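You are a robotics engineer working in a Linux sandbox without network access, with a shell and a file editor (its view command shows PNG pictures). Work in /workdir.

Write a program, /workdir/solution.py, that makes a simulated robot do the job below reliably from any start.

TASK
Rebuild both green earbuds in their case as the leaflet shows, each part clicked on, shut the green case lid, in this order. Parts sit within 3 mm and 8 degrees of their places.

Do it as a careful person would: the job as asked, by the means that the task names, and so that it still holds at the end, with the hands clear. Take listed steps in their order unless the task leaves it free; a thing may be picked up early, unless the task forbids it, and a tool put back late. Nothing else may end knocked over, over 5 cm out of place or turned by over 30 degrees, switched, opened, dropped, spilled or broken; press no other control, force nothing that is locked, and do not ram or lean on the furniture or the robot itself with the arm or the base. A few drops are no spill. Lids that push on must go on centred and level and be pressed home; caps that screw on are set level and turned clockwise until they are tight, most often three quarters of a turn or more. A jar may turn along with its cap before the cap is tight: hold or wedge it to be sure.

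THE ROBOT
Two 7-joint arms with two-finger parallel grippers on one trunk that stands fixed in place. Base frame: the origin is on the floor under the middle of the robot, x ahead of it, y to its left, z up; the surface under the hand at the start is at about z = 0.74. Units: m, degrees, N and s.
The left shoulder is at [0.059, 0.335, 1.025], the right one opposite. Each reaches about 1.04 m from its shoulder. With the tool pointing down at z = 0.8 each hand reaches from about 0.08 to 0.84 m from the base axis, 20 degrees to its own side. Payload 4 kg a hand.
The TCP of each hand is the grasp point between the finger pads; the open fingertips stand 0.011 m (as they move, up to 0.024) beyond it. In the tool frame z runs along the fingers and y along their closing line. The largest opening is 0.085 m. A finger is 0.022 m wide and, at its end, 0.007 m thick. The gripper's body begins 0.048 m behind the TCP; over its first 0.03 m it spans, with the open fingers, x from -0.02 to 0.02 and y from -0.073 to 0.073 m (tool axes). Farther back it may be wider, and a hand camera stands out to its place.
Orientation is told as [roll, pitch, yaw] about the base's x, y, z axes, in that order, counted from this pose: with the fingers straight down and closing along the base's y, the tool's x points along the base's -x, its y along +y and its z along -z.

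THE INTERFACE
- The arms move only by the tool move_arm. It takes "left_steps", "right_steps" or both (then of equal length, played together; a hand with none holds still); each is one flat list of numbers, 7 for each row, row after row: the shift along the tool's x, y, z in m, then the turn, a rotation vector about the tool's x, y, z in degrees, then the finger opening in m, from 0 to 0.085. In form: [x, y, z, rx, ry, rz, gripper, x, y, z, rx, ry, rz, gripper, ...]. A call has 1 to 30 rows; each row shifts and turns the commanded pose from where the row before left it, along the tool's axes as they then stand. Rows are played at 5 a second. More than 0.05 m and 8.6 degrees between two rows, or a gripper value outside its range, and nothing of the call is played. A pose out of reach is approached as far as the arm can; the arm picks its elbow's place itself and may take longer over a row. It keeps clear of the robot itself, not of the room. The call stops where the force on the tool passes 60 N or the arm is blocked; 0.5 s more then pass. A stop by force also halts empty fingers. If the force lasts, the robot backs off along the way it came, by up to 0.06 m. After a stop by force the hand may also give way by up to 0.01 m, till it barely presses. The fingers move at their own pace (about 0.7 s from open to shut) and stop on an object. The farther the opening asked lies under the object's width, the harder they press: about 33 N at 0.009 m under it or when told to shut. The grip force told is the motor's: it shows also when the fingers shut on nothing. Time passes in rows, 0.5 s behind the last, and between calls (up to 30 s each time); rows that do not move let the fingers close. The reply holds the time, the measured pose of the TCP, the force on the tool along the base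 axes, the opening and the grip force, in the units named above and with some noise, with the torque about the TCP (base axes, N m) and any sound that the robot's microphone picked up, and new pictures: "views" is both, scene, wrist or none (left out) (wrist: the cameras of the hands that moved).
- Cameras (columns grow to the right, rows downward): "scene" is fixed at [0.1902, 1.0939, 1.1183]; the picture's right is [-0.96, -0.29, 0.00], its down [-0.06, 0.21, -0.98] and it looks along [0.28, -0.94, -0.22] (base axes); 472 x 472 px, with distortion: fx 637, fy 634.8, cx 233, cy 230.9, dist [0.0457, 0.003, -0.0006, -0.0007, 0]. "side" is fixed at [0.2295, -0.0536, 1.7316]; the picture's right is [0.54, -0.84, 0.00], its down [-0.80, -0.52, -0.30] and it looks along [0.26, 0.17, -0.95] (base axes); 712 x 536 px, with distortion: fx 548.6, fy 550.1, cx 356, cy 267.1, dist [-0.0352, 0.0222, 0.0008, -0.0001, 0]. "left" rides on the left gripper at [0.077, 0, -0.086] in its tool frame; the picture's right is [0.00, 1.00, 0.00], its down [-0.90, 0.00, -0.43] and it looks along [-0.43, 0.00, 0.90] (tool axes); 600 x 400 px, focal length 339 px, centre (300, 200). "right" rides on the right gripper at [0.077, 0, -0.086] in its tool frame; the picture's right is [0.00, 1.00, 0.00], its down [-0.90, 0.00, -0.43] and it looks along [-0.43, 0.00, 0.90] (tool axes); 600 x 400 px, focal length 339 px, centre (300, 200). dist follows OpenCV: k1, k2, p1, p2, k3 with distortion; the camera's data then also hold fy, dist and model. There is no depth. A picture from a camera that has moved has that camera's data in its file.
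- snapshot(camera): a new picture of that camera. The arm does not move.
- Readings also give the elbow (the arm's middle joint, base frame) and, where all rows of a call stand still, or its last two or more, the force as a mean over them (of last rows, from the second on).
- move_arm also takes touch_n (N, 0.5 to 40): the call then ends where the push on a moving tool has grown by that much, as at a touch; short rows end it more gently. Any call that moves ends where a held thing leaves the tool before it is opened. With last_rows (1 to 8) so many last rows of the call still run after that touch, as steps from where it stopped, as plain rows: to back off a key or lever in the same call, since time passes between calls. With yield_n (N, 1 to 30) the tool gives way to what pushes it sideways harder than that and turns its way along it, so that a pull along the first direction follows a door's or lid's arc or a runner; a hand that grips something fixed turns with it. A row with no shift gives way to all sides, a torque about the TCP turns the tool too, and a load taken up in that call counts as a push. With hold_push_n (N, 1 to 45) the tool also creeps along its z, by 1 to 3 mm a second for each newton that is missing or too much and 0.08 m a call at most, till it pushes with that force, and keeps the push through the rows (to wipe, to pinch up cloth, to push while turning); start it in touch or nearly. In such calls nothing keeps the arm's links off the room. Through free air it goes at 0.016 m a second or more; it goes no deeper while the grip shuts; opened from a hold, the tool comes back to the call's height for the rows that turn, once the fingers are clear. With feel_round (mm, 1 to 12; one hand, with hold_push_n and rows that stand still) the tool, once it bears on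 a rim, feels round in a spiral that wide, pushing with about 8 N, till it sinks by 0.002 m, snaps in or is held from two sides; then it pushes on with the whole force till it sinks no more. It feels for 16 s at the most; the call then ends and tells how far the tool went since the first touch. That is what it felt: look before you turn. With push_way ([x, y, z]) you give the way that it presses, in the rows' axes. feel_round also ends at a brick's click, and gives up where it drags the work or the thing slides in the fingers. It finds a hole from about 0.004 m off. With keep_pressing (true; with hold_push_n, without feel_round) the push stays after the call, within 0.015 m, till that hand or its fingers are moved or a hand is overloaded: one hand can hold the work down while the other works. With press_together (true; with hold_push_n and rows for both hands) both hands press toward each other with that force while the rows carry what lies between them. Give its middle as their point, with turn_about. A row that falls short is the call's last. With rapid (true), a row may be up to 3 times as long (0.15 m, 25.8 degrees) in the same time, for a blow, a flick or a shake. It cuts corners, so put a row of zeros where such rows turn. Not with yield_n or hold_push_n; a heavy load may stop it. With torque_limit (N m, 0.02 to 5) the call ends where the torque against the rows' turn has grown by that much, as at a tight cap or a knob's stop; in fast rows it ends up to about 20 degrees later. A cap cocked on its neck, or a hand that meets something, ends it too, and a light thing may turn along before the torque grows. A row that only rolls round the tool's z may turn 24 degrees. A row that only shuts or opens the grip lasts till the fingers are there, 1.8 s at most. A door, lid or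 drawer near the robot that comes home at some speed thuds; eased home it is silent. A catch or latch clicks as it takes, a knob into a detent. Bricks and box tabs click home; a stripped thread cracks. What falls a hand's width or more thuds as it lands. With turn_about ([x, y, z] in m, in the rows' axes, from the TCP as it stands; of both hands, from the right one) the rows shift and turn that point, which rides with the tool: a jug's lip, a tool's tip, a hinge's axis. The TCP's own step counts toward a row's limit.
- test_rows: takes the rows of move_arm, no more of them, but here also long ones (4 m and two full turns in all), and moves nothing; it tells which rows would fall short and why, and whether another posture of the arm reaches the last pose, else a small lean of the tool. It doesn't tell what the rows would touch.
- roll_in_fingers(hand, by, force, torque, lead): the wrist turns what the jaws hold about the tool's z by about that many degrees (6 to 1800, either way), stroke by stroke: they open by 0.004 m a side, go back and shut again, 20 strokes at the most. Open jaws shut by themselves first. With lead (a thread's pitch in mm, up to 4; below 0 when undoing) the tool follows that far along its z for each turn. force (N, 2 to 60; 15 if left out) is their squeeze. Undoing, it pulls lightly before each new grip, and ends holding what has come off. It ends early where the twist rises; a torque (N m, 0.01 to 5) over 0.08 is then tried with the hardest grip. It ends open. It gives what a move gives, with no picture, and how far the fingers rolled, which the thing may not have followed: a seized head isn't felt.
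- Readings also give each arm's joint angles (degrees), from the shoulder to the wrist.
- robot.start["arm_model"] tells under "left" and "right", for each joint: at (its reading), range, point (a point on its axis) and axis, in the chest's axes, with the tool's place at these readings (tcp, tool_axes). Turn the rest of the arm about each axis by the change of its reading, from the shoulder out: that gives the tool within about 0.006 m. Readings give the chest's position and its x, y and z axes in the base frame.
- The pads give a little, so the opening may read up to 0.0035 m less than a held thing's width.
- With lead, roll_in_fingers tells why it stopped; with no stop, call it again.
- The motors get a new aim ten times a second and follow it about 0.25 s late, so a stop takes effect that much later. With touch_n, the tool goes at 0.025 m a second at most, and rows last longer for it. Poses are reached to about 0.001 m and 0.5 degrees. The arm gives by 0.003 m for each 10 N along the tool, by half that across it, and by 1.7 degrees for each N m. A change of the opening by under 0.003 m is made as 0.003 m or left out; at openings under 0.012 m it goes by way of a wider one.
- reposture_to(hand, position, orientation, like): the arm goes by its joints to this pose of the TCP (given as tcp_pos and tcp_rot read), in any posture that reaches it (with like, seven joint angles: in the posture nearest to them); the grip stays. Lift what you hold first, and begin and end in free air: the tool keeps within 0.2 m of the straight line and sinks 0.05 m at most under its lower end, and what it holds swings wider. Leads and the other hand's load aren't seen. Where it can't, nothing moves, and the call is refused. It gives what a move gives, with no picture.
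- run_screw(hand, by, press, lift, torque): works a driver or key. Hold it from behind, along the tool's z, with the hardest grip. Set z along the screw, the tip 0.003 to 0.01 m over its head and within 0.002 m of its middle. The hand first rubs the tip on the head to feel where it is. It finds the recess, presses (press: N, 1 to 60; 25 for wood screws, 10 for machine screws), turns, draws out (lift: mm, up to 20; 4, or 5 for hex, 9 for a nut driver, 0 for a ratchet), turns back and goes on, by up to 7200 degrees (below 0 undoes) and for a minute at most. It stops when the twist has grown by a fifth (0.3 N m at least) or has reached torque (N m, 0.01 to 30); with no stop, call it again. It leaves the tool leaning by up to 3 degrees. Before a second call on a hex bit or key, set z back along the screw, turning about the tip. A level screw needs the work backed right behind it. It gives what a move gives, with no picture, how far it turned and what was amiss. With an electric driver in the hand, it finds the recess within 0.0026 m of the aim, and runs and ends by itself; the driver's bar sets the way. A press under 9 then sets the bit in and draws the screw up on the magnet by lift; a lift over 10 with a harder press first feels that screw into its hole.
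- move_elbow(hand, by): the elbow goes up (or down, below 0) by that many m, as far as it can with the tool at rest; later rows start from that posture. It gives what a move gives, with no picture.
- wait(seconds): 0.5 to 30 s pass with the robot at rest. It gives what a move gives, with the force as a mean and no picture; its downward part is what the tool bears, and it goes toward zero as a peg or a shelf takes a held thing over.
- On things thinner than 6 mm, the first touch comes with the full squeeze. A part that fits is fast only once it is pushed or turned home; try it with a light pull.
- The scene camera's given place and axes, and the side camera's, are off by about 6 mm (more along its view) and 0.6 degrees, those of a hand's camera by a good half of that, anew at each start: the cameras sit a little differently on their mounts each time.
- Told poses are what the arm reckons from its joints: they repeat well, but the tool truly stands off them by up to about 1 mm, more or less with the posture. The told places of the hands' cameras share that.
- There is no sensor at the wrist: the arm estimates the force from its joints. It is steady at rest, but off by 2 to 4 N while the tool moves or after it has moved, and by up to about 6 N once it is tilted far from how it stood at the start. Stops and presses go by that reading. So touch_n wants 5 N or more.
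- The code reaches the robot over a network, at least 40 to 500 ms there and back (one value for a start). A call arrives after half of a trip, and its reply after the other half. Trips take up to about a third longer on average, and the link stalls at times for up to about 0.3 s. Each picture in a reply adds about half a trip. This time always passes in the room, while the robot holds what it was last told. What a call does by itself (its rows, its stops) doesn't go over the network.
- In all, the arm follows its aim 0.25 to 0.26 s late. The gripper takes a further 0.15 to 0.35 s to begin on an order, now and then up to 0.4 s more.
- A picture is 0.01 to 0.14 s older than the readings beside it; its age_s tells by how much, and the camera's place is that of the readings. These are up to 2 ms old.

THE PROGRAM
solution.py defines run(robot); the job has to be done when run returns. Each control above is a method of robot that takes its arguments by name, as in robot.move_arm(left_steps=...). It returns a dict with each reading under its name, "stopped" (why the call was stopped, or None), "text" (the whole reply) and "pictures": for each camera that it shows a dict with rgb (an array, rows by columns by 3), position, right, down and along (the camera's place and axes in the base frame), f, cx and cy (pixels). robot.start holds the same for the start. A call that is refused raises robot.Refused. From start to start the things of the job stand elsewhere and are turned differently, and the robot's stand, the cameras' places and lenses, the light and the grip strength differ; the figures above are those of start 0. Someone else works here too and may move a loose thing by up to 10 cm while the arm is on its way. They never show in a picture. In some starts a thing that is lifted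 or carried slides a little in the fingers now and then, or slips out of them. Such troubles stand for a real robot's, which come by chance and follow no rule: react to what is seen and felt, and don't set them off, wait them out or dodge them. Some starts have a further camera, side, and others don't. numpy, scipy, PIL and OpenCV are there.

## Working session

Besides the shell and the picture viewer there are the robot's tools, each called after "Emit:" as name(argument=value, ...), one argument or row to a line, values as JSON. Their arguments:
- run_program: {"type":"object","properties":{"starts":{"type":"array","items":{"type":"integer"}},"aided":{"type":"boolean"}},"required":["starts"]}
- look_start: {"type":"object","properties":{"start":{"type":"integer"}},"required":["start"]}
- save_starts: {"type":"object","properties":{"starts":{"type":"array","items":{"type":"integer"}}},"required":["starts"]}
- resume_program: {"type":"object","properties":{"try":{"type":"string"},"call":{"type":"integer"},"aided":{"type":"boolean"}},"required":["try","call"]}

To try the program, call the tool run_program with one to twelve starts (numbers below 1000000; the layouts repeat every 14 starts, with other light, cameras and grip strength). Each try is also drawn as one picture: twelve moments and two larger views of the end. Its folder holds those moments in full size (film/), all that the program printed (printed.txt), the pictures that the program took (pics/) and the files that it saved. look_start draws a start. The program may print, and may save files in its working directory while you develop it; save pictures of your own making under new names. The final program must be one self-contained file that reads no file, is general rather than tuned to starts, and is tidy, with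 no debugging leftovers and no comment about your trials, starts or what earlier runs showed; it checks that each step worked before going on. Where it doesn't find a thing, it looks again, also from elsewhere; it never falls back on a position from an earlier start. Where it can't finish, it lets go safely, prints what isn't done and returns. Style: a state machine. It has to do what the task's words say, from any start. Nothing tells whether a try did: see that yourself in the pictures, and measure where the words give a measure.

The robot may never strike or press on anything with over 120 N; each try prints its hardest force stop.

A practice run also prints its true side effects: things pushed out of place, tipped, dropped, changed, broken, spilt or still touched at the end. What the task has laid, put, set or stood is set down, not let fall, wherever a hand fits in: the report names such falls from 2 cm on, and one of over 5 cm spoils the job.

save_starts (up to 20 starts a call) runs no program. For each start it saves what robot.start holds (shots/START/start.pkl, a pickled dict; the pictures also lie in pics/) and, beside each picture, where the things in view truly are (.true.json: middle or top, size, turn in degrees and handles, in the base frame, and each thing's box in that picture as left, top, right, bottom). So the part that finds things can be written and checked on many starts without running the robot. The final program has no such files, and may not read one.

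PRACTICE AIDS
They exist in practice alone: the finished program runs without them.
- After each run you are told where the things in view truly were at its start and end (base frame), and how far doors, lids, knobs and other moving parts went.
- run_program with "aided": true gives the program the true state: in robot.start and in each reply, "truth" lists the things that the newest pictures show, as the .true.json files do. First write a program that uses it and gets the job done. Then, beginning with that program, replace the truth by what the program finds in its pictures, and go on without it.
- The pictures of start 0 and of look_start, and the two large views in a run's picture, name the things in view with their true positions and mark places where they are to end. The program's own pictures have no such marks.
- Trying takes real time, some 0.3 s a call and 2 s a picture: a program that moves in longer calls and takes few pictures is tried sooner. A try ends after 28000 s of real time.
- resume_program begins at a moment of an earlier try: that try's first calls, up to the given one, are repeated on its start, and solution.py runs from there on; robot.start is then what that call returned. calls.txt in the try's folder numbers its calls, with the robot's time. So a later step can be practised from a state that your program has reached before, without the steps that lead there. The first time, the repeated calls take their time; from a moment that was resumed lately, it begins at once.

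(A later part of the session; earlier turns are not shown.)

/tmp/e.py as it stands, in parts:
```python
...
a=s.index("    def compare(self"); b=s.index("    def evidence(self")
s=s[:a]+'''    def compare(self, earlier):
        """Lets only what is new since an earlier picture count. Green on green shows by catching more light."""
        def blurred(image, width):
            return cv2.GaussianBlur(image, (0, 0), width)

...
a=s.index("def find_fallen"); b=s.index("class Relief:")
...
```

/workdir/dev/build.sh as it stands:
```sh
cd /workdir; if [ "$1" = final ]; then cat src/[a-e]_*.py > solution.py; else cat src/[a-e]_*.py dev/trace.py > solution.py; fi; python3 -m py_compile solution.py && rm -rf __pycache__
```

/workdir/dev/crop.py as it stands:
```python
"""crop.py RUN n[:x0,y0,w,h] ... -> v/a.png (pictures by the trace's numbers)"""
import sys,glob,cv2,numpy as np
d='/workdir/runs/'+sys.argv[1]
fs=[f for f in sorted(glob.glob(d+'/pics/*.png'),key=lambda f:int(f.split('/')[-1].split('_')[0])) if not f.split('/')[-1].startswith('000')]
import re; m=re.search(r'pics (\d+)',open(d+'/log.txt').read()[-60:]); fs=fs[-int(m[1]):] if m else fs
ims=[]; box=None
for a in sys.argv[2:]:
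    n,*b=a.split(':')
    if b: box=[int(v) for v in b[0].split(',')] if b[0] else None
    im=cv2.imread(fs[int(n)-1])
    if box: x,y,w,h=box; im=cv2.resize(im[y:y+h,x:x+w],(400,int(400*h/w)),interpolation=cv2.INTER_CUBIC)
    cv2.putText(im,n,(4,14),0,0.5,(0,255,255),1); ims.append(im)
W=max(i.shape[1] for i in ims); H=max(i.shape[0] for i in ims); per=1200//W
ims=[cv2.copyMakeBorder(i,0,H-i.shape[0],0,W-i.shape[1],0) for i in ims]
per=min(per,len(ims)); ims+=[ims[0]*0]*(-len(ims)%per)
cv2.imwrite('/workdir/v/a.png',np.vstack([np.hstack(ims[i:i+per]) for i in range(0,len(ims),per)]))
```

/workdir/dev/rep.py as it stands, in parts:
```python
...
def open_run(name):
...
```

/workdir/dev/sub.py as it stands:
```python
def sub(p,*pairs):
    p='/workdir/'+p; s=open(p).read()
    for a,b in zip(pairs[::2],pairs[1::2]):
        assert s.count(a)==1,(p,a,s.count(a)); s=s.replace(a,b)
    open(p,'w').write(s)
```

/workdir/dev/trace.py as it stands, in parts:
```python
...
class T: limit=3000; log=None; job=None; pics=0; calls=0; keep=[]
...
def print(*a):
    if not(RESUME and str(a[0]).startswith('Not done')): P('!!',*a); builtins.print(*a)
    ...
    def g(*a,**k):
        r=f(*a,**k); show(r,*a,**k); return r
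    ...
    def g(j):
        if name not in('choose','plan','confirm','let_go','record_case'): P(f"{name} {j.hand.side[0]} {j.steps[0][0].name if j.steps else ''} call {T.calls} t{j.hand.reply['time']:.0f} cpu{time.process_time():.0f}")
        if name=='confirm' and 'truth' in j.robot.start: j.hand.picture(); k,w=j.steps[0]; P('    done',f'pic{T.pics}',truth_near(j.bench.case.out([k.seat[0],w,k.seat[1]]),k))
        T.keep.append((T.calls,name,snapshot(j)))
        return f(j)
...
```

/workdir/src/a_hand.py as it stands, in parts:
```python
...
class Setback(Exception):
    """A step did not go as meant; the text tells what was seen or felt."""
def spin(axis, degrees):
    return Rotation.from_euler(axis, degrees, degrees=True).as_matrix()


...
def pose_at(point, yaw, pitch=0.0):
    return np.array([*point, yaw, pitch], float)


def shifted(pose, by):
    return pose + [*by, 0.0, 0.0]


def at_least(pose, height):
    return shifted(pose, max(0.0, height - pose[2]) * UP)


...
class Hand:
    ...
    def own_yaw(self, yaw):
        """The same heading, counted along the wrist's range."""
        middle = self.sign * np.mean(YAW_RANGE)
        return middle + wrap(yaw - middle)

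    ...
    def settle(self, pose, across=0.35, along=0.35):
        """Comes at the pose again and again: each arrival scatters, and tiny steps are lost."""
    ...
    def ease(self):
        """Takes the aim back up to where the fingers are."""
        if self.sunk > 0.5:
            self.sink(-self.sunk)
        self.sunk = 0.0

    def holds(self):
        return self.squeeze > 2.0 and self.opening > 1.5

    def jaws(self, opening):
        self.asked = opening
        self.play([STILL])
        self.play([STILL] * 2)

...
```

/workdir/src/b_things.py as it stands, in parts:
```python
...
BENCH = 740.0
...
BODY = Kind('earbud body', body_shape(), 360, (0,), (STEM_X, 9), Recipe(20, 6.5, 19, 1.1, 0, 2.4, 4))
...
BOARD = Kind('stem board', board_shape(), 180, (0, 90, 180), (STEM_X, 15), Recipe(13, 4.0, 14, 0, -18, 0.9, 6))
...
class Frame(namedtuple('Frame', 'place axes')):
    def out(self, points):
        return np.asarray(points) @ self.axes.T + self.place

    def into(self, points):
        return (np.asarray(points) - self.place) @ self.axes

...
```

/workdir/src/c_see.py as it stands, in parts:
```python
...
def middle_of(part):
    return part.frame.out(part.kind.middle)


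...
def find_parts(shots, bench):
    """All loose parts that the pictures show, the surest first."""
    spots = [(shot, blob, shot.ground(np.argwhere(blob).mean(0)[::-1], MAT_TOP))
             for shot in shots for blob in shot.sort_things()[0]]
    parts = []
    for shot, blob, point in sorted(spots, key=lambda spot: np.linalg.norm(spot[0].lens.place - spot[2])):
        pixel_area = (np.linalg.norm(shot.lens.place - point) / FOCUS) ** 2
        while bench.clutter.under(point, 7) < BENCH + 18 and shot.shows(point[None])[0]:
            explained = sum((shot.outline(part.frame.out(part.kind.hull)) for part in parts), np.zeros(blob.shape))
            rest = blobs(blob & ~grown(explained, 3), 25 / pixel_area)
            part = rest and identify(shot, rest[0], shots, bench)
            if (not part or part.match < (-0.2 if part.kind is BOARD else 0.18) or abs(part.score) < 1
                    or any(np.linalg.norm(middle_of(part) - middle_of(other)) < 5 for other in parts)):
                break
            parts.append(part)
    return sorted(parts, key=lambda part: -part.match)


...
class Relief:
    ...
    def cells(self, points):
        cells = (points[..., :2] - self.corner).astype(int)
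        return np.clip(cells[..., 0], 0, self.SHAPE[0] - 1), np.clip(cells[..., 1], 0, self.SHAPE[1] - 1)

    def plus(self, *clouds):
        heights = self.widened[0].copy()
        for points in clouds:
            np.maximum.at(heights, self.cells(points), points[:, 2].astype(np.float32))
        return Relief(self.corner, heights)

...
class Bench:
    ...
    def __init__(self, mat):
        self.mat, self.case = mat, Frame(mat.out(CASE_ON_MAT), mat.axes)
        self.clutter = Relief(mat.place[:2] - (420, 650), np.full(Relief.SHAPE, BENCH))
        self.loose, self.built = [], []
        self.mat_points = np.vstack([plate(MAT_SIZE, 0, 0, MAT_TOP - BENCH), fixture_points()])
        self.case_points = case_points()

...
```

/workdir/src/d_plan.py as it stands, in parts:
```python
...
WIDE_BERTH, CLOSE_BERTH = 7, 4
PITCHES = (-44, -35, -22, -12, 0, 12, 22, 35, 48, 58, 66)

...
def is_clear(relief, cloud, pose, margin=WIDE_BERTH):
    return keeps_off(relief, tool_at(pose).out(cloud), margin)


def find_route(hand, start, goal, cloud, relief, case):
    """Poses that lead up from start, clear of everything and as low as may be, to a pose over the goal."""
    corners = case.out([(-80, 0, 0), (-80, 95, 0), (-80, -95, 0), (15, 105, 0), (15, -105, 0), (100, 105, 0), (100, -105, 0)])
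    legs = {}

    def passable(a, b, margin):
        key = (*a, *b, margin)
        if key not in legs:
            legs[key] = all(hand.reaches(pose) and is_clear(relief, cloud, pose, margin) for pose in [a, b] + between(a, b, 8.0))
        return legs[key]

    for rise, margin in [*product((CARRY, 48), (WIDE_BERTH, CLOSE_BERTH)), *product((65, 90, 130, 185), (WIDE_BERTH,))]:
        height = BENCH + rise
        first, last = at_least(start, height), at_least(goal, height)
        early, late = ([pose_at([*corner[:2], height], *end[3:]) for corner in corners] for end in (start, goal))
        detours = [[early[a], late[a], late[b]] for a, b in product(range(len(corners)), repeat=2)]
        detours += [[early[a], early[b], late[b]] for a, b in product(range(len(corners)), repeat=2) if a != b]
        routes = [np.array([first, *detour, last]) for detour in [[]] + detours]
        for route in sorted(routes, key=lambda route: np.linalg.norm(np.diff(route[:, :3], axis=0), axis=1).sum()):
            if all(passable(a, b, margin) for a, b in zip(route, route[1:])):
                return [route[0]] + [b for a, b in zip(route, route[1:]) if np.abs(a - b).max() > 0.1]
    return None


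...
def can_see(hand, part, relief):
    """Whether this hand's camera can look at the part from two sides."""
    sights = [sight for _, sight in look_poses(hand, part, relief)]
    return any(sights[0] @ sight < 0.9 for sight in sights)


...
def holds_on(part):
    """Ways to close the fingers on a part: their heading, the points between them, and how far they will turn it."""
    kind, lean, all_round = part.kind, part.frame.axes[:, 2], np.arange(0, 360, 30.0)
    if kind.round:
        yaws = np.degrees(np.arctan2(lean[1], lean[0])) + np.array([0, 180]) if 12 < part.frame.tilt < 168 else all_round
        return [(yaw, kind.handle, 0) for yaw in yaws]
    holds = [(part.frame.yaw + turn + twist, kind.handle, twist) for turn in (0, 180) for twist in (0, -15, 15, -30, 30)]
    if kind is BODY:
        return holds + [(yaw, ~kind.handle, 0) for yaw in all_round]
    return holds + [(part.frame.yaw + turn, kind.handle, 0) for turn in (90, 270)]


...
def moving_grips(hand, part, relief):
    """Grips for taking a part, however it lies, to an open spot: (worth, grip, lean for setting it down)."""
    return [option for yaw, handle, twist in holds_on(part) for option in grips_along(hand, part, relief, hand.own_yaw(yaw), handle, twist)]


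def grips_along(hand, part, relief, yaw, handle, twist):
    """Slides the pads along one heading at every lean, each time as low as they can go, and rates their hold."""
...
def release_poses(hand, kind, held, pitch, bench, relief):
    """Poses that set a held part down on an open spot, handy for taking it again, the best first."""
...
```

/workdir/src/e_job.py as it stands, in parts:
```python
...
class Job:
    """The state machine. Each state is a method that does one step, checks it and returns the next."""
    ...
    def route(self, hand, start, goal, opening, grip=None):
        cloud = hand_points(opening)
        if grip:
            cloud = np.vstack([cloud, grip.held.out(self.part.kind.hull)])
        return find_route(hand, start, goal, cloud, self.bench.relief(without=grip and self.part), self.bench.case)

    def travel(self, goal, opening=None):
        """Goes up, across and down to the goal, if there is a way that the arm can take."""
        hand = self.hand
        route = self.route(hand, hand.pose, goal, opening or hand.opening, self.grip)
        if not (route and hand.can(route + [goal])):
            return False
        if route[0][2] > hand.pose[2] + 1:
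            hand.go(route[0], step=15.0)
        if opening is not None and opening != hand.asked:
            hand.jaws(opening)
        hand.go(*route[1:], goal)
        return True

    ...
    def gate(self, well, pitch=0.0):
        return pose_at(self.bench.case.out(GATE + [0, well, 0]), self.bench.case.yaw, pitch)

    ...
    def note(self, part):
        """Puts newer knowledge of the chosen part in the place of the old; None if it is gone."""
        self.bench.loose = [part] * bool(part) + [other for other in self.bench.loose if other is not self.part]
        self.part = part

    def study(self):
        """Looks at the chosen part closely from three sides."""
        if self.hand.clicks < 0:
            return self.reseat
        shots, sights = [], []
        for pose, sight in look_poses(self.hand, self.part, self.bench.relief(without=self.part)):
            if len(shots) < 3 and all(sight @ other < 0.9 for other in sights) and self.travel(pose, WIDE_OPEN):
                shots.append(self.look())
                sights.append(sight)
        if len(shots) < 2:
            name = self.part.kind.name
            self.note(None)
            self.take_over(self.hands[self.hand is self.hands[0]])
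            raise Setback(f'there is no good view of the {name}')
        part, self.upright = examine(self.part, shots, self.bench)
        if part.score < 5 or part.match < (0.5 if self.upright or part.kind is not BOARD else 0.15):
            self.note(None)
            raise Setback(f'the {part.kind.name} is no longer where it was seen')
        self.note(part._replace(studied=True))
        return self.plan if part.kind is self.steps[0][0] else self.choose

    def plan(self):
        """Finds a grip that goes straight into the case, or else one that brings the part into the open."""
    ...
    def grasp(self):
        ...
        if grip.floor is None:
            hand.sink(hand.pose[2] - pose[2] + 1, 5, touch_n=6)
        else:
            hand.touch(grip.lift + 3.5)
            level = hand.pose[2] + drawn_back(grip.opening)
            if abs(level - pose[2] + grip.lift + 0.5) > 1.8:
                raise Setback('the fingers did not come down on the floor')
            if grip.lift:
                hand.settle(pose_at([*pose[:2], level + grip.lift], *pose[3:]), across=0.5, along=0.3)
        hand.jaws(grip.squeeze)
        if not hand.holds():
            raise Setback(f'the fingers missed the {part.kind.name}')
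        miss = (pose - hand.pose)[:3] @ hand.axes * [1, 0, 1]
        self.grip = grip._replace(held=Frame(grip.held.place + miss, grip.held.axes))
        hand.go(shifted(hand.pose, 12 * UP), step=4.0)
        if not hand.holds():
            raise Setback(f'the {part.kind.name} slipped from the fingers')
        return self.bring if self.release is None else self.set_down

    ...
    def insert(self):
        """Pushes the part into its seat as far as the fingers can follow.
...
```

View /workdir/v/a.png

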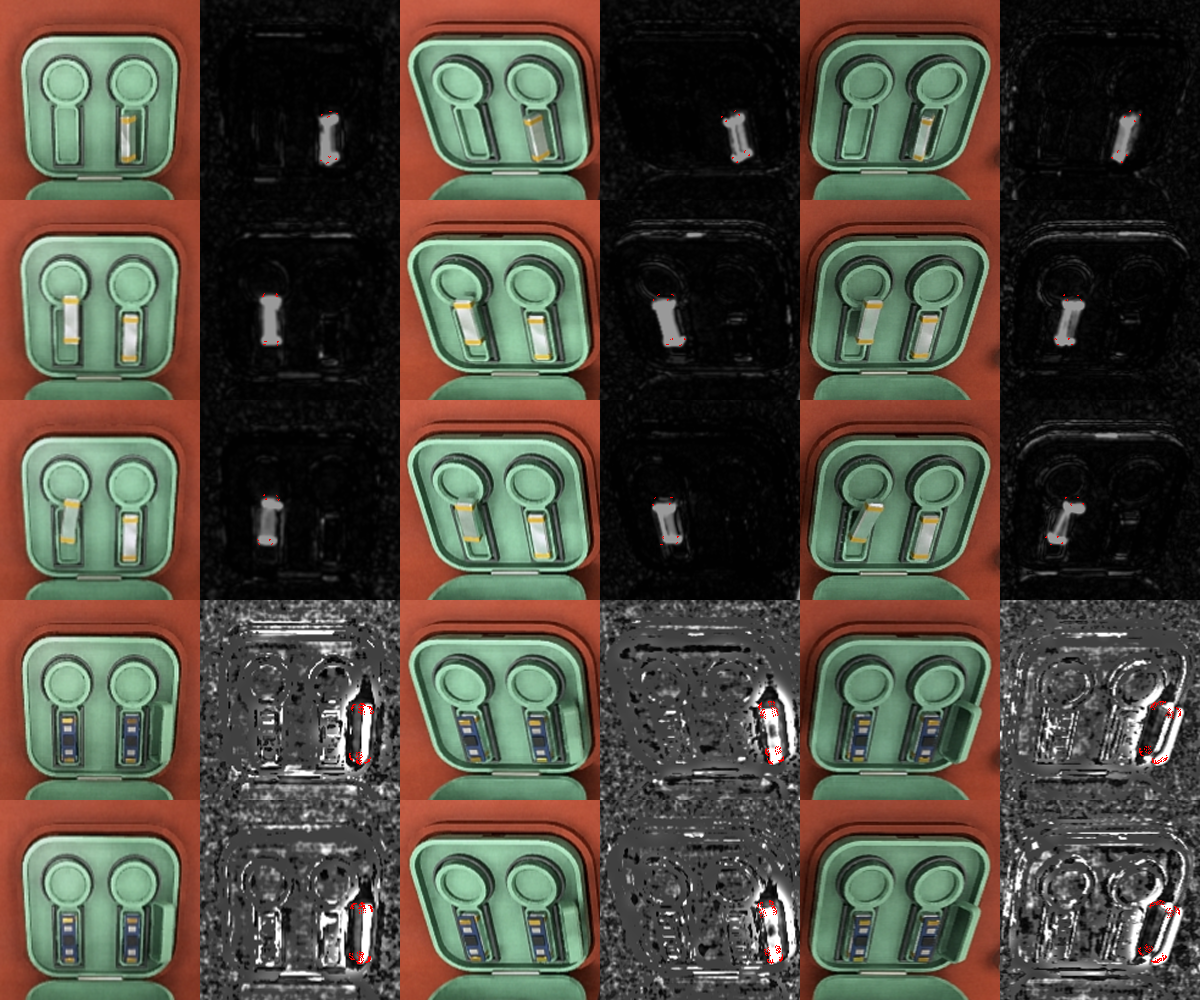

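```bash
cd /workdir && cat dev/rep.py; python3 dev/crop.py 059_start111 195 196 210 212
```

```text
"""offline replay of a run's fits"""
import sys,os,glob,pickle,time
os.environ['OMP_NUM_THREADS']=os.environ['OPENBLAS_NUM_THREADS']='1'
for f in sorted(glob.glob('/workdir/src/[a-e]_*.py')): exec(compile(open(f).read(),f,'exec'))
s=open('/workdir/dev/trace.py').read(); exec(s[s.index('def unplain'):s.index('RESUME=None')]); exec(s[s.index('SHORT='):s.index('class T:')])
cv2.setNumThreads(1); np.set_printoptions(suppress=True,linewidth=200,precision=2)
class FH(Hand):
    def __init__(s,side): s.side=side; s.sign=1 if side=='left' else -1; s.shoulder=SHOULDER*[1,s.sign,1]
def open_run(name):
    d='/workdir/runs/'+name; keep,fits=pickle.load(open(d+'/states.pkl','rb')); H=[FH('left'),FH('right')]
    for h,a in zip(H,keep[-1][2][1]): h.__dict__.update(a)
    fs=[f for f in sorted(glob.glob(d+'/pics/*.png'),key=lambda f:int(f.split('/')[-1].split('_')[0])) if not f.split('/')[-1].startswith('000') and f.endswith(('left.png','right.png'))]
    import re; m=re.search(r'pics (\d+)',open(d+'/log.txt').read()[-60:]); fs=fs[-int(m[1]):] if m else fs[name=='051_start4':]
    def shot(n,tool,lens,opening):
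        h=FH('left'); h.told_lens_axes=h.lens_axes=np.eye(3); h.tcp=tool.place-TIP*tool.axes[:,2]; h.lens_place,h.lens_axes=tool.seeing(lens); h.opening=opening
        s=Shot(h,dict(rgb=cv2.imread(fs[n-1])[...,::-1],right=tool.axes[:,0],down=tool.axes[:,1],along=tool.axes[:,2])); s.n=n; return s
    return keep,fits,lambda o:unplain(o,H,shot),H
def true_of(truth,kind,point):
    c=[t for t in truth or [] if SHORT.get(t['name']) is kind]
    return min(c,key=lambda t:np.linalg.norm(1000*np.array(t['centre'])-point)) if c else None
```

View /workdir/v/a.png

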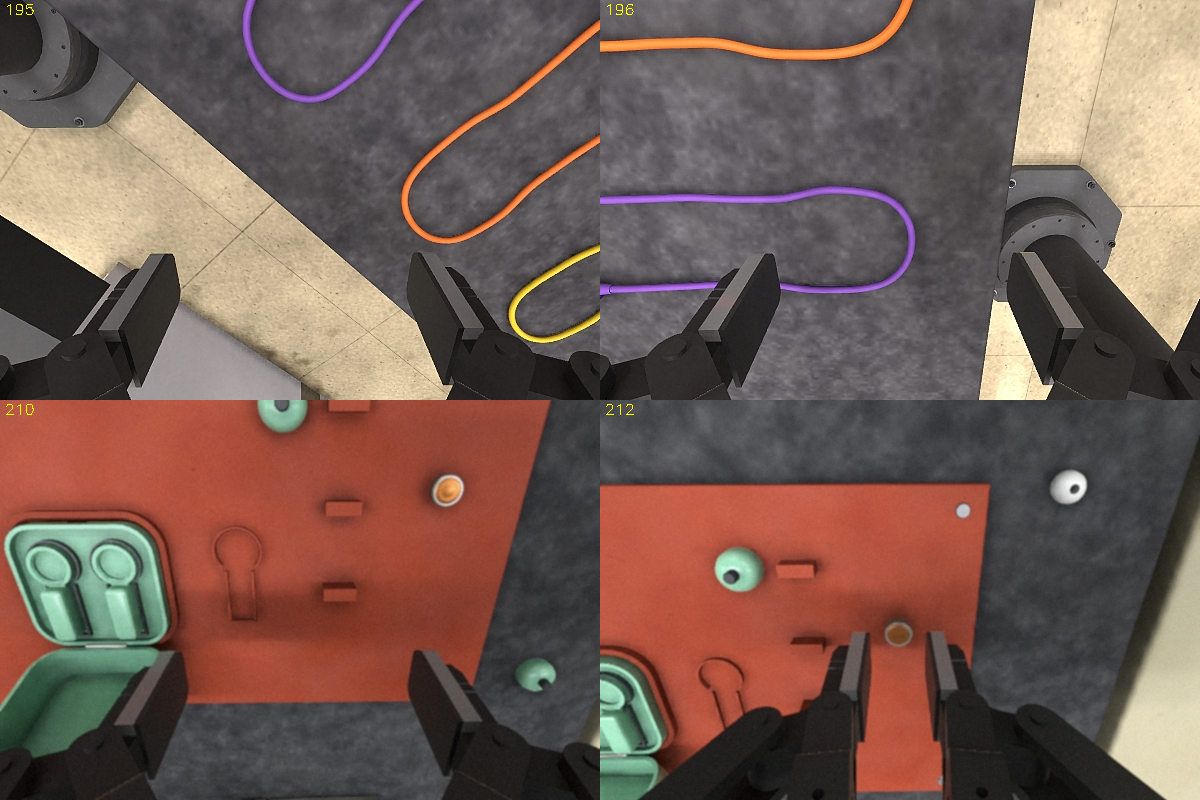

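```bash
cd /workdir && cat dev/sub.py && python3 - <<'E'
import sys; sys.path.insert(0,'dev')
from sub import sub
sub('src/d_plan.py',
"""PITCHES = (""","""SIDESTEPS = [np.zeros(3)] + [spin('z', yaw) @ [reach, 0, 0] for reach in (6, 13) for yaw in range(0, 360, 45)]
PITCHES = (""",
"""        first, last = at_least(start, height), at_least(goal, height)
""","""        firsts = [shifted(at_least(start, height), sidestep) for sidestep in SIDESTEPS]
        first, last = next((pose for pose in firsts if is_clear(relief, cloud, pose, margin)), firsts[0]), at_least(goal, height)
""")
sub('src/c_see.py',
"""        self.loose, self.built = [], []
""","""        self.loose, self.built = [], []
        self.blanks = []    # places where a close look found no part
""",
"""    return sorted(parts, key=lambda part: -part.match)
""","""    return sorted(parts, key=lambda part: sum(np.linalg.norm(middle_of(part) - blank) < 30 for blank in bench.blanks) - part.match)
""")
sub('src/e_job.py',
"""            self.note(None)
            raise Setback(f'the {part.kind.name} is no longer where it was seen')
""","""            self.bench.blanks.append(middle_of(self.part))
            self.note(None)
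            raise Setback(f'the {part.kind.name} is not where it was seen')
""",
"""        if route[0][2] > hand.pose[2] + 1:
""","""        if np.abs(route[0] - hand.pose).max() > 1:
""",
"""                hand.settle(pose_at([*pose[:2], level + grip.lift], *pose[3:]), across=0.5, along=0.3)
        hand.jaws(grip.squeeze)
        if not hand.holds():
""","""                hand.settle(pose_at([*pose[:2], level + grip.lift], *pose[3:]), across=0.5, along=0.3)
            elif part.kind is not BOARD:
                hand.ease()
        hand.jaws(grip.squeeze)
        if not hand.holds() or hand.opening < grip.squeeze:
""")
E
cat > dev/p1.py <<'E'
"""replay of plan: p1.py RUN CALL"""
from rep import *
keep,fits,u,H=open_run(sys.argv[1])
for call in eval(sys.argv[2]):
    n,name,snap=[k for k in keep if k[0]<=call and k[1]=='plan'][-1]
    attrs=u(snap[0]); j=Job.__new__(Job); j.__dict__.update(attrs); j.hands=H; j.chance=np.random.default_rng(0)
    j.part=next(p for p in j.bench.loose if np.allclose(p.frame.place,j.part.frame.place))
    for h in H: h.pose=pose_at(j.bench.case.out([-100,60*h.sign,120]),0); h.can=lambda poses:True
    t=time.time(); r=j.plan(); g=j.planned
    print(n,j.part.kind.name,j.bench.case.into(middle_of(j.part)),r.__name__,round(time.time()-t,1),'s')
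    if r.__name__=='grasp':
        print(g.hand.side,j.bench.case.into(g.pose[:3]),g.pose[3:],g.opening,j.release)
        print([(*j.bench.case.into(p[:3]).round(),*p[3:].round()) for p in np.array(j.route(g.hand,g.pose,j.release if j.release is not None else j.gate(0),g.opening,g)).tolist() for p in [np.array(p)]].__repr__().replace('np.float64',''))
E
cd dev && python3 p1.py 059_start111 "[297,385,465]"; grep -h "jaws" ../runs/059*/log.txt | awk '{print $2}' | sort | uniq -c | sort -rn | head -0; grep -h -A3 "^grasp" ../runs/05[3-9]*/log.txt | grep jaws | sed 's/.*jaws \([0-9.]*\).* o\([0-9.]*\) g\([0-9]*\).*/\1 \2 \3/' | awk '$3>2 && $2<$1+1.0' | sort | uniq -c
```

```text
def sub(p,*pairs):
    p='/workdir/'+p; s=open(p).read()
    for a,b in zip(pairs[::2],pairs[1::2]):
        assert s.count(a)==1,(p,a,s.count(a)); s=s.replace(a,b)
    open(p,'w').write(s)
297 earbud body [68.14 34.46  6.39] sweep 1.5 s
385 earbud body [70.26 36.01  6.04] sweep 1.6 s
465 earbud body [70.19 38.26  6.46] sweep 1.4 s
      1 4.2 3.9 5
      1 4.5 4.0 5
      1 4.5 5.1 4
      1 4.5 5.1 5
      1 7.8 7.0 15
      1 7.8 7.0 24
      1 7.8 8.2 12
      1 7.8 8.2 9
      1 9.1 9.0 8
      2 9.1 9.0 9
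      1 9.1 9.4 7
      1 9.1 9.4 8
      1 9.1 9.7 4
      2 9.1 9.7 5
      1 9.1 9.7 6
```

```bash
cd /workdir && python3 - <<'E'
import sys; sys.path.insert(0,'dev')
from sub import sub
sub('src/e_job.py',"if not hand.holds() or hand.opening < grip.squeeze:","if not hand.holds() or self.release is None and hand.opening < grip.squeeze:")
E
cat > dev/p2.py <<'E'
from rep import *
keep,fits,u,H=open_run(sys.argv[1])
for call in eval(sys.argv[2]):
    n,name,snap=[k for k in keep if k[0]<=call and k[1]=='plan'][-1]
    attrs=u(snap[0]); j=Job.__new__(Job); j.__dict__.update(attrs); j.hands=H; j.chance=np.random.default_rng(0)
    j.part=next(p for p in j.bench.loose if np.allclose(p.frame.place,j.part.frame.place))
    for h in H: h.pose=pose_at(j.bench.case.out([-100,60*h.sign,120]),0); h.can=lambda poses:True
    relief=j.bench.relief(without=j.part); print(n,j.bench.case.into(middle_of(j.part)),j.part.frame.yaw,j.part.frame.tilt)
    for h in H:
        op=sorted(moving_grips(h,j.part,relief),key=lambda o:-o[0]); print(h.side,can_see(h,j.part,relief),len(op))
        for w,g,p in op[:5]:
            rel=release_poses(h,j.part.kind,g.held,p,j.bench,relief)
            print('  ',round(w,2),j.bench.case.into(g.pose[:3]),g.pose[3:],round(g.opening,1),p,len(rel),bool(j.route(h,h.pose,g.pose,g.opening)),rel and bool(j.route(h,g.pose,rel[0],g.opening,g)))
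hm=relief.widened[0]; c=relief.cells(j.bench.case.place); im=np.clip((relief.plus(j.part.frame.out(j.part.kind.points)).widened[0][c[0]-100:c[0]+200,c[1]-150:c[1]+150]-BENCH),0,None)
cv2.imwrite('/workdir/v/a.png',cv2.resize(cv2.applyColorMap((np.sqrt(im)*20).clip(0,255).astype(np.uint8),cv2.COLORMAP_TURBO),None,fx=2.5,fy=2.5,interpolation=0))
E
cd dev && python3 p2.py 059_start111 "[297,385,465]"
```

```text
297 [68.14 34.46  6.39] -45.91674163198716 1.249502781249534
left True 0
right True 0
385 [70.26 36.01  6.04] -46.075248213968806 1.0760043961927366
left True 0
right True 0
465 [70.19 38.26  6.46] -43.34669518175226 1.4135695450515304
left True 0
right True 0
```

View /workdir/v/a.png

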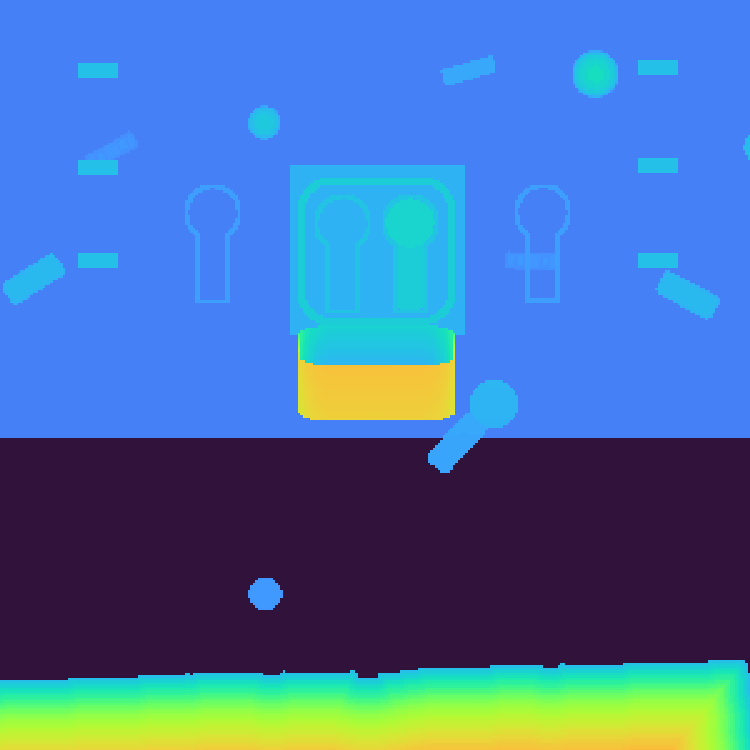

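```bash
cd /workdir/dev && cat > p3.py <<'E'
from rep import *
keep,fits,u,H=open_run(sys.argv[1])
for call in eval(sys.argv[2]):
    n,name,snap=[k for k in keep if k[0]<=call and k[1]=='plan'][-1]
    attrs=u(snap[0]); j=Job.__new__(Job); j.__dict__.update(attrs); j.hands=H
    j.part=next(p for p in j.bench.loose if np.allclose(p.frame.place,j.part.frame.place))
    relief=j.bench.relief(without=j.part); print(n,j.bench.case.into(middle_of(j.part)),j.part.frame.yaw,j.part.frame.tilt)
    for CLOSE_BERTH,PITCHES in ((4,PITCHES),(4,(-28,-17,-6,6,17,28)+PITCHES),(3,PITCHES),(2,PITCHES)):
      for h in H:
        op=[o for yaw in np.arange(0,360,7.5) for o in grips_along(h,j.part,relief,h.own_yaw(yaw),~BODY.handle,0)]
        op.sort(key=lambda o:-o[0]); print(CLOSE_BERTH,len(PITCHES),h.side,len(op),[(round(float(w),1),*g.pose[3:].round().tolist()) for w,g,p in op[:6]])
E
python3 p3.py 059_start111 "[297]"
```

```text
297 [68.14 34.46  6.39] -45.91674163198716 1.249502781249534
4 11 left 16 [(1.5, 278.0, -12.0), (1.5, 98.0, 12.0), (1.3, 285.0, -12.0), (1.3, 105.0, 12.0), (1.1, 285.0, -12.0), (1.1, 105.0, 12.0)]
4 11 right 16 [(1.5, -262.0, 12.0), (1.5, -82.0, -12.0), (1.3, -255.0, 12.0), (1.3, -75.0, -12.0), (1.1, -255.0, 12.0), (1.1, -75.0, -12.0)]
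4 17 left 16 [(1.5, 278.0, -12.0), (1.5, 98.0, 12.0), (1.3, 285.0, -12.0), (1.3, 105.0, 12.0), (1.1, 285.0, -12.0), (1.1, 105.0, 12.0)]
4 17 right 16 [(1.5, -262.0, 12.0), (1.5, -82.0, -12.0), (1.3, -255.0, 12.0), (1.3, -75.0, -12.0), (1.1, -255.0, 12.0), (1.1, -75.0, -12.0)]
3 11 left 16 [(1.5, 278.0, -12.0), (1.5, 98.0, 12.0), (1.3, 285.0, -12.0), (1.3, 105.0, 12.0), (1.1, 285.0, -12.0), (1.1, 105.0, 12.0)]
3 11 right 16 [(1.5, -262.0, 12.0), (1.5, -82.0, -12.0), (1.3, -255.0, 12.0), (1.3, -75.0, -12.0), (1.1, -255.0, 12.0), (1.1, -75.0, -12.0)]
2 11 left 16 [(1.5, 278.0, -12.0), (1.5, 98.0, 12.0), (1.3, 285.0, -12.0), (1.3, 105.0, 12.0), (1.1, 285.0, -12.0), (1.1, 105.0, 12.0)]
2 11 right 16 [(1.5, -262.0, 12.0), (1.5, -82.0, -12.0), (1.3, -255.0, 12.0), (1.3, -75.0, -12.0), (1.1, -255.0, 12.0), (1.1, -75.0, -12.0)]
```

```bash
cd /workdir && python3 - <<'E'
import sys; sys.path.insert(0,'dev')
from sub import sub
sub('src/d_plan.py',"""    kind, lean, all_round = part.kind, part.frame.axes[:, 2], np.arange(0, 360, 30.0)
""","""    kind, lean = part.kind, part.frame.axes[:, 2]
    all_round = np.arange(0, 360, 7.5 if kind is BODY else 15.0)
""")
E
cd dev && python3 p1.py 059_start111 "[297,385,465]"; cd ..; sh dev/build.sh
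```

```text
297 earbud body [68.14 34.46  6.39] grasp 15.9 s
right [57.92 49.28  6.99] [-75. -12.] 26.180340472486932 [539.43  83.55 755.24 -30.     0.  ]
[((62.0), (54.0), (38.0), (-75.0), (-12.0)), ((-67.0), (153.0), (38.0), (-30.0), (0.0))]
385 earbud body [70.26 36.01  6.04] grasp 5.2 s
left [60.49 53.71  4.7 ] [97.5  0. ] 26.18719242843588 [447.08 -66.65 741.79 150.     0.  ]
[((65.0), (58.0), (38.0), (98.0), (0.0)), ((15.0), (105.0), (38.0), (98.0), (0.0)), ((15.0), (105.0), (38.0), (150.0), (0.0)), ((-160.0), (3.0), (38.0), (150.0), (0.0))]
465 earbud body [70.19 38.26  6.46] grasp 5.2 s
right [60.08 55.52  4.7 ] [-262.5    0. ] 25.397949390851636 [ 557.58 -216.92  745.41 -210.      0.  ]
[((64.0), (60.0), (38.0), (-262.0), (0.0)), ((15.0), (105.0), (38.0), (-262.0), (0.0)), ((15.0), (105.0), (38.0), (-210.0), (0.0)), ((-80.0), (-95.0), (38.0), (-210.0), (0.0)), ((-50.0), (-148.0), (38.0), (-210.0), (0.0))]
```

Emit:
run_program(
  starts=[125,115,118,120,119],
)

```text
start 125: the program ran to its end; ended at 2727 s after 1914 calls; force stops 0; side effects: none; picture: runs/060_start125/film.png
truly, at the start (base frame, m): earbud body middle [0.676, -0.035, 0.746], turned 134.0 degrees; earbud body middle [0.439, -0.122, 0.742], turned 116.0 degrees; stick battery middle [0.536, -0.033, 0.746], turned -75.0 degrees; stem board middle [0.611, -0.007, 0.748], turned -93.0 degrees; stem lid middle [0.624, 0.054, 0.747], turned -120.0 degrees; earbud speaker middle [0.567, 0.084, 0.747], turned 113.0 degrees; earbud dome middle [0.666, 0.153, 0.747], turned 172.0 degrees; soft ear tip middle [0.504, 0.151, 0.744], turned 115.0 degrees; stick battery middle [0.539, -0.233, 0.746], turned -89.0 degrees; stem board middle [0.566, -0.176, 0.749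], turned -67.0 degrees; stem lid middle [0.619, -0.208, 0.747], turned -58.0 degrees; earbud speaker middle [0.746, -0.115, 0.743], turned 102.0 degrees; earbud dome middle [0.537, 0.018, 0.751], turned -5.0 degrees; soft ear tip middle [0.556, -0.115, 0.748], turned -102.0 degrees; green case lid middle [0.661, -0.07, 0.777], turned to 106.0 degrees (shut 0.0, open 106.0); purple wide plug middle [0.58, -0.418, 0.744], turned -90.0 degrees
truly, at the end (base frame, m): earbud body middle [0.61, -0.084, 0.751], turned -180.0 degrees; earbud body middle [0.61, -0.057, 0.751], turned 180.0 degrees; stick battery middle [0.619, -0.084, 0.753], turned 0.0 degrees; stem board middle [0.619, -0.084, 0.756], turned 1.0 degrees; stem lid middle [0.619, -0.084, 0.756], turned 1.0 degrees; earbud speaker middle [0.597, -0.057, 0.755], turned 112.0 degrees; earbud dome middle [0.597, -0.084, 0.761], turned 171.0 degrees; soft ear tip middle [0.597, -0.057, 0.767], turned 108.0 degrees; stick battery middle [0.62, -0.057, 0.753], turned -1.0 degrees; stem board middle [0.62, -0.057, 0.756], turned 0.0 degrees; stem lid middle [0.619, -0.057, 0.756], turned -1.0 degrees; earbud speaker middle [0.597, -0.084, 0.755], turned -4.0 degrees; earbud dome middle [0.597, -0.057, 0.761], turned -97.0 degrees; soft ear tip middle [0.597, -0.084, 0.767], turned -106.0 degrees; green case lid middle [0.608, -0.07, 0.768], turned to -0.0 degrees (shut 0.0, open 106.0); purple lead middle [0.47, -0.444, 0.742]
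truly, parts that move: green case lid turns from 0 (shut) to 106 (open) degrees: 106 at the start, -0 to 106 on the way, -0 at the end
grasp: the fingers missed the earbud body
set_down: the right hand has no clear way
set_down: the right hand has no clear way
set_down: the right hand has no clear way
set_down: the right hand has no clear way
set_down: the right hand has no clear way
set_down: the right hand has no clear way
set_down: the right hand has no clear way
set_down: the right hand has no clear way
set_down: the part slipped from the fingers
bring: the part slipped from the fingers
grasp: the fingers missed the stem board
set_down: the part slipped from the fingers
grasp: the part slipped from the fingers
Both earbuds are built and the lid is shut.

start 115: the program ran to its end; ended at 1635 s after 1308 calls; force stops 0; side effects: none; picture: runs/060_start115/film.png
truly, at the start (base frame, m): earbud body middle [0.701, 0.049, 0.746], turned -66.0 degrees; earbud body middle [0.51, -0.093, 0.742], turned 155.0 degrees; stick battery middle [0.606, 0.082, 0.746], turned -73.0 degrees; stem board middle [0.634, 0.015, 0.746], turned -97.0 degrees; stem lid middle [0.659, 0.007, 0.749], turned -98.0 degrees; earbud speaker middle [0.786, 0.067, 0.743], turned -172.0 degrees; earbud dome middle [0.76, -0.085, 0.747], turned 15.0 degrees; soft ear tip middle [0.702, -0.136, 0.748], turned -27.0 degrees; stick battery middle [0.578, -0.094, 0.746], turned -104.0 degrees; stem board middle [0.634, -0.183, 0.745], turned -70.0 degrees; stem lid middle [0.61, -0.143, 0.747], turned -120.0 degrees; earbud speaker middle [0.528, -0.025, 0.743], turned -53.0 degrees; earbud dome middle [0.583, 0.011, 0.751], turned 138.0 degrees; soft ear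 tip middle [0.569, -0.034, 0.748], turned 40.0 degrees; green case lid middle [0.711, -0.07, 0.777], turned to 106.0 degrees (shut 0.0, open 106.0); purple lead middle [0.52, -0.444, 0.742]
truly, at the end (base frame, m): earbud body middle [0.66, -0.082, 0.751], turned -180.0 degrees; earbud body middle [0.659, -0.056, 0.751], turned 180.0 degrees; stick battery middle [0.669, -0.082, 0.753], turned 2.0 degrees; stem board middle [0.669, -0.082, 0.756], turned -179.0 degrees; stem lid middle [0.669, -0.082, 0.756], turned 0.0 degrees; earbud speaker middle [0.647, -0.083, 0.754], turned -8.0 degrees; earbud dome middle [0.647, -0.082, 0.761], turned -150.0 degrees; soft ear tip middle [0.647, -0.082, 0.767], turned 68.0 degrees; stick battery middle [0.669, -0.056, 0.753], turned 0.0 degrees; stem board middle [0.669, -0.056, 0.756], turned -1.0 degrees; stem lid middle [0.669, -0.056, 0.756], turned 0.0 degrees; earbud speaker middle [0.647, -0.056, 0.755], turned -55.0 degrees; earbud dome middle [0.647, -0.055, 0.761], turned -165.0 degrees; soft ear tip middle [0.647, -0.055, 0.767], turned 18.0 degrees; green case lid middle [0.712, -0.069, 0.777], turned to 106.0 degrees (shut 0.0, open 106.0); purple lead middle [0.52, -0.444, 0.742]
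truly, parts that move: green case lid turns from 0 (shut) to 106 (open) degrees: 106 at the start, 105.1 to 106 on the way, 106 at the end
shut_lid: the right arm fell short
shut_lid: the right hand has no clear way
shut_lid: the right hand has no clear way
shut_lid: the right hand has no clear way
shut_lid: the right hand has no clear way
shut_lid: the right hand has no clear way
shut_lid: the right hand has no clear way
shut_lid: the right hand has no clear way
shut_lid: the right hand has no clear way
shut_lid: the right hand has no clear way
shut_lid: the right hand has no clear way
shut_lid: the right hand has no clear way
shut_lid: the right hand has no clear way
shut_lid: the right hand has no clear way
shut_lid: the right hand has no clear way
Not done: shutting the lid.

start 118: the program ran to its end; ended at 2332 s after 1558 calls; force stops 0; side effects: none; picture: runs/060_start118/film.png
truly, at the start (base frame, m): earbud body middle [0.548, 0.001, 0.746], turned -165.0 degrees; earbud body middle [0.464, 0.113, 0.742], turned -85.0 degrees; stick battery middle [0.644, -0.009, 0.746], turned -113.0 degrees; stem board middle [0.619, 0.091, 0.745], turned -102.0 degrees; stem lid middle [0.641, 0.044, 0.747], turned -96.0 degrees; earbud speaker middle [0.699, -0.037, 0.743], turned -84.0 degrees; earbud dome middle [0.402, -0.025, 0.747], turned 165.0 degrees; soft ear tip middle [0.54, -0.058, 0.748], turned -157.0 degrees; stick battery middle [0.529, -0.187, 0.747], turned -87.0 degrees; stem board middle [0.598, -0.132, 0.747], turned -83.0 degrees; stem lid middle [0.643, -0.193, 0.747], turned -104.0 degrees; earbud speaker middle [0.697, -0.29, 0.743], turned -58.0 degrees; earbud dome middle [0.458, -0.042, 0.747], turned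 27.0 degrees; soft ear tip middle [0.533, -0.122, 0.748], turned -130.0 degrees; green case lid middle [0.661, -0.07, 0.777], turned to 106.0 degrees (shut 0.0, open 106.0); purple lead middle [0.47, -0.444, 0.742]
truly, at the end (base frame, m): earbud body middle [0.61, -0.083, 0.751], turned -180.0 degrees; earbud body middle [0.61, -0.056, 0.751], turned 179.0 degrees; stick battery middle [0.62, -0.083, 0.753], turned -180.0 degrees; stem board middle [0.619, -0.056, 0.756], turned 179.0 degrees; stem lid middle [0.619, -0.083, 0.756], turned -180.0 degrees; earbud speaker middle [0.597, -0.082, 0.754], turned -169.0 degrees; earbud dome middle [0.597, -0.083, 0.761], turned 165.0 degrees; soft ear tip middle [0.597, -0.083, 0.767], turned -155.0 degrees; stick battery middle [0.619, -0.056, 0.753], turned 0.0 degrees; stem board middle [0.62, -0.083, 0.756], turned 0.0 degrees; stem lid middle [0.619, -0.056, 0.756], turned -1.0 degrees; earbud speaker middle [0.597, -0.056, 0.754], turned -58.0 degrees; earbud dome middle [0.597, -0.056, 0.761], turned 4.0 degrees; soft ear tip middle [0.597, -0.056, 0.767], turned -131.0 degrees; green case lid middle [0.609, -0.07, 0.768], turned to -0.0 degrees (shut 0.0, open 106.0); purple lead middle [0.47, -0.444, 0.742]
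truly, parts that move: green case lid turns from 0 (shut) to 106 (open) degrees: 106 at the start, -0 to 106 on the way, -0 at the end
grasp: the part slipped from the fingers
grasp: the part slipped from the fingers
bring: the part slipped from the fingers
study: there is no good view of the dome
bring: the part slipped from the fingers
Both earbuds are built and the lid is shut.

start 120: the program ran to its end; ended at 1643 s after 1223 calls; force stops 0; side effects: none; picture: runs/060_start120/film.png
truly, at the start (base frame, m): earbud body middle [0.483, -0.179, 0.746], turned -30.0 degrees; earbud body middle [0.375, 0.013, 0.742], turned -54.0 degrees; stick battery middle [0.491, -0.081, 0.746], turned -69.0 degrees; stem board middle [0.519, -0.061, 0.745], turned -81.0 degrees; stem lid middle [0.554, -0.038, 0.748], turned -69.0 degrees; earbud speaker middle [0.36, 0.101, 0.743], turned 106.0 degrees; earbud dome middle [0.652, -0.198, 0.747], turned -170.0 degrees; soft ear tip middle [0.602, -0.028, 0.748], turned 118.0 degrees; stick battery middle [0.602, -0.226, 0.746], turned -57.0 degrees; stem board middle [0.537, -0.196, 0.747], turned -80.0 degrees; stem lid middle [0.587, -0.273, 0.747], turned -81.0 degrees; earbud speaker middle [0.404, -0.344, 0.743], turned 94.0 degrees; earbud dome middle [0.595, 0.034, 0.751], turned 25.0 degrees; soft ear tip middle [0.492, 0.005, 0.748], turned 27.0 degrees; green case lid middle [0.611, -0.12, 0.777], turned to 106.0 degrees (shut 0.0, open 106.0); purple lead middle [0.42, -0.494, 0.742]
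truly, at the end (base frame, m): earbud body middle [0.56, -0.132, 0.751], turned -180.0 degrees; earbud body middle [0.56, -0.105, 0.751], turned -180.0 degrees; stick battery middle [0.569, -0.105, 0.753], turned -1.0 degrees; stem board middle [0.57, -0.132, 0.756], turned 0.0 degrees; stem lid middle [0.569, -0.132, 0.756], turned 0.0 degrees; earbud speaker middle [0.547, -0.133, 0.755], turned 106.0 degrees; earbud dome middle [0.547, -0.133, 0.761], turned -168.0 degrees; soft ear tip middle [0.547, -0.106, 0.767], turned 116.0 degrees; stick battery middle [0.57, -0.132, 0.753], turned 0.0 degrees; stem board middle [0.569, -0.105, 0.756], turned -179.0 degrees; stem lid middle [0.569, -0.105, 0.756], turned 0.0 degrees; earbud speaker middle [0.547, -0.106, 0.755], turned 94.0 degrees; earbud dome middle [0.547, -0.106, 0.761], turned 25.0 degrees; soft ear tip middle [0.547, -0.133, 0.767], turned 166.0 degrees; green case lid middle [0.559, -0.119, 0.768], turned to -0.0 degrees (shut 0.0, open 106.0); purple lead middle [0.42, -0.494, 0.742]
truly, parts that move: green case lid turns from 0 (shut) to 106 (open) degrees: 106 at the start, -0 to 106 on the way, -0 at the end
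bring: the stem board has slid in the fingers
Both earbuds are built and the lid is shut.

start 119: the program ran to its end; ended at 2547 s after 2408 calls; force stops 0; side effects: none; picture: runs/060_start119/film.png
truly, at the start (base frame, m): earbud body middle [0.406, 0.129, 0.742], turned -31.0 degrees; earbud body middle [0.528, 0.233, 0.747], turned -3.0 degrees; stick battery middle [0.589, 0.146, 0.746], turned -96.0 degrees; stem board middle [0.531, 0.139, 0.746], turned -79.0 degrees; stem lid middle [0.604, 0.201, 0.747], turned -67.0 degrees; earbud speaker middle [0.483, 0.125, 0.747], turned -28.0 degrees; earbud dome middle [0.387, 0.231, 0.747], turned -104.0 degrees; soft ear tip middle [0.476, 0.074, 0.748], turned 67.0 degrees; stick battery middle [0.603, -0.036, 0.746], turned -107.0 degrees; stem board middle [0.596, 0.007, 0.745], turned -114.0 degrees; stem lid middle [0.577, -0.047, 0.747], turned -92.0 degrees; earbud speaker middle [0.504, 0.035, 0.747], turned 44.0 degrees; earbud dome middle [0.568, -0.185, 0.747], turned 149.0 degrees; soft ear tip middle [0.42, 0.033, 0.744], turned 147.0 degrees; green case lid middle [0.611, 0.08, 0.777], turned to 106.0 degrees (shut 0.0, open 106.0); purple wide plug middle [0.531, -0.268, 0.744], turned -90.0 degrees
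truly, at the end (base frame, m): earbud body middle [0.56, 0.094, 0.751], turned -179.0 degrees; earbud body middle [0.56, 0.067, 0.751], turned 179.0 degrees; stick battery middle [0.57, 0.067, 0.753], turned 0.0 degrees; stem board middle [0.499, 0.099, 0.747], turned -179.0 degrees; stem lid middle [0.604, 0.201, 0.747], turned -67.0 degrees; earbud speaker middle [0.483, 0.125, 0.747], turned -28.0 degrees; earbud dome middle [0.387, 0.231, 0.747], turned -104.0 degrees; soft ear tip middle [0.476, 0.074, 0.748], turned 67.0 degrees; stick battery middle [0.57, 0.094, 0.753], turned 0.0 degrees; stem board middle [0.57, 0.094, 0.756], turned -1.0 degrees; stem lid middle [0.577, -0.047, 0.747], turned -92.0 degrees; earbud speaker middle [0.504, 0.035, 0.747], turned 44.0 degrees; earbud dome middle [0.568, -0.185, 0.747], turned 149.0 degrees; soft ear tip middle [0.42, 0.033, 0.744], turned 147.0 degrees; green case lid middle [0.612, 0.08, 0.777], turned to 106.0 degrees (shut 0.0, open 106.0); orange lead middle [0.42, -0.412, 0.742]
truly, parts that move: green case lid turns from 0 (shut) to 106 (open) degrees: 106 at the start, 105.8 to 106 on the way, 106 at the end
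grasp: the fingers missed the stick battery
grasp: the fingers missed the stem board
grasp: the part slipped from the fingers
grasp: the fingers missed the stem board
grasp: the fingers did not come down on the floor
grasp: the fingers did not come down on the floor
grasp: the fingers did not come down on the floor
grasp: the fingers did not come down on the floor
grasp: the fingers did not come down on the floor
grasp: the fingers did not come down on the floor
grasp: the fingers did not come down on the floor
grasp: the fingers did not come down on the floor
grasp: the fingers did not come down on the floor
grasp: the fingers did not come down on the floor
grasp: the fingers did not come down on the floor
grasp: the fingers did not come down on the floor
Not done: the stem board of the right earbud.
Not done: the stem lid of the left earbud.
Not done: the stem lid of the right earbud.
Not done: the speaker of the left earbud.
Not done: the speaker of the right earbud.
Not done: the dome of the left earbud.
Not done: the dome of the right earbud.
Not done: the ear tip of the left earbud.
Not done: the ear tip of the right earbud.
Not done: shutting the lid.
```

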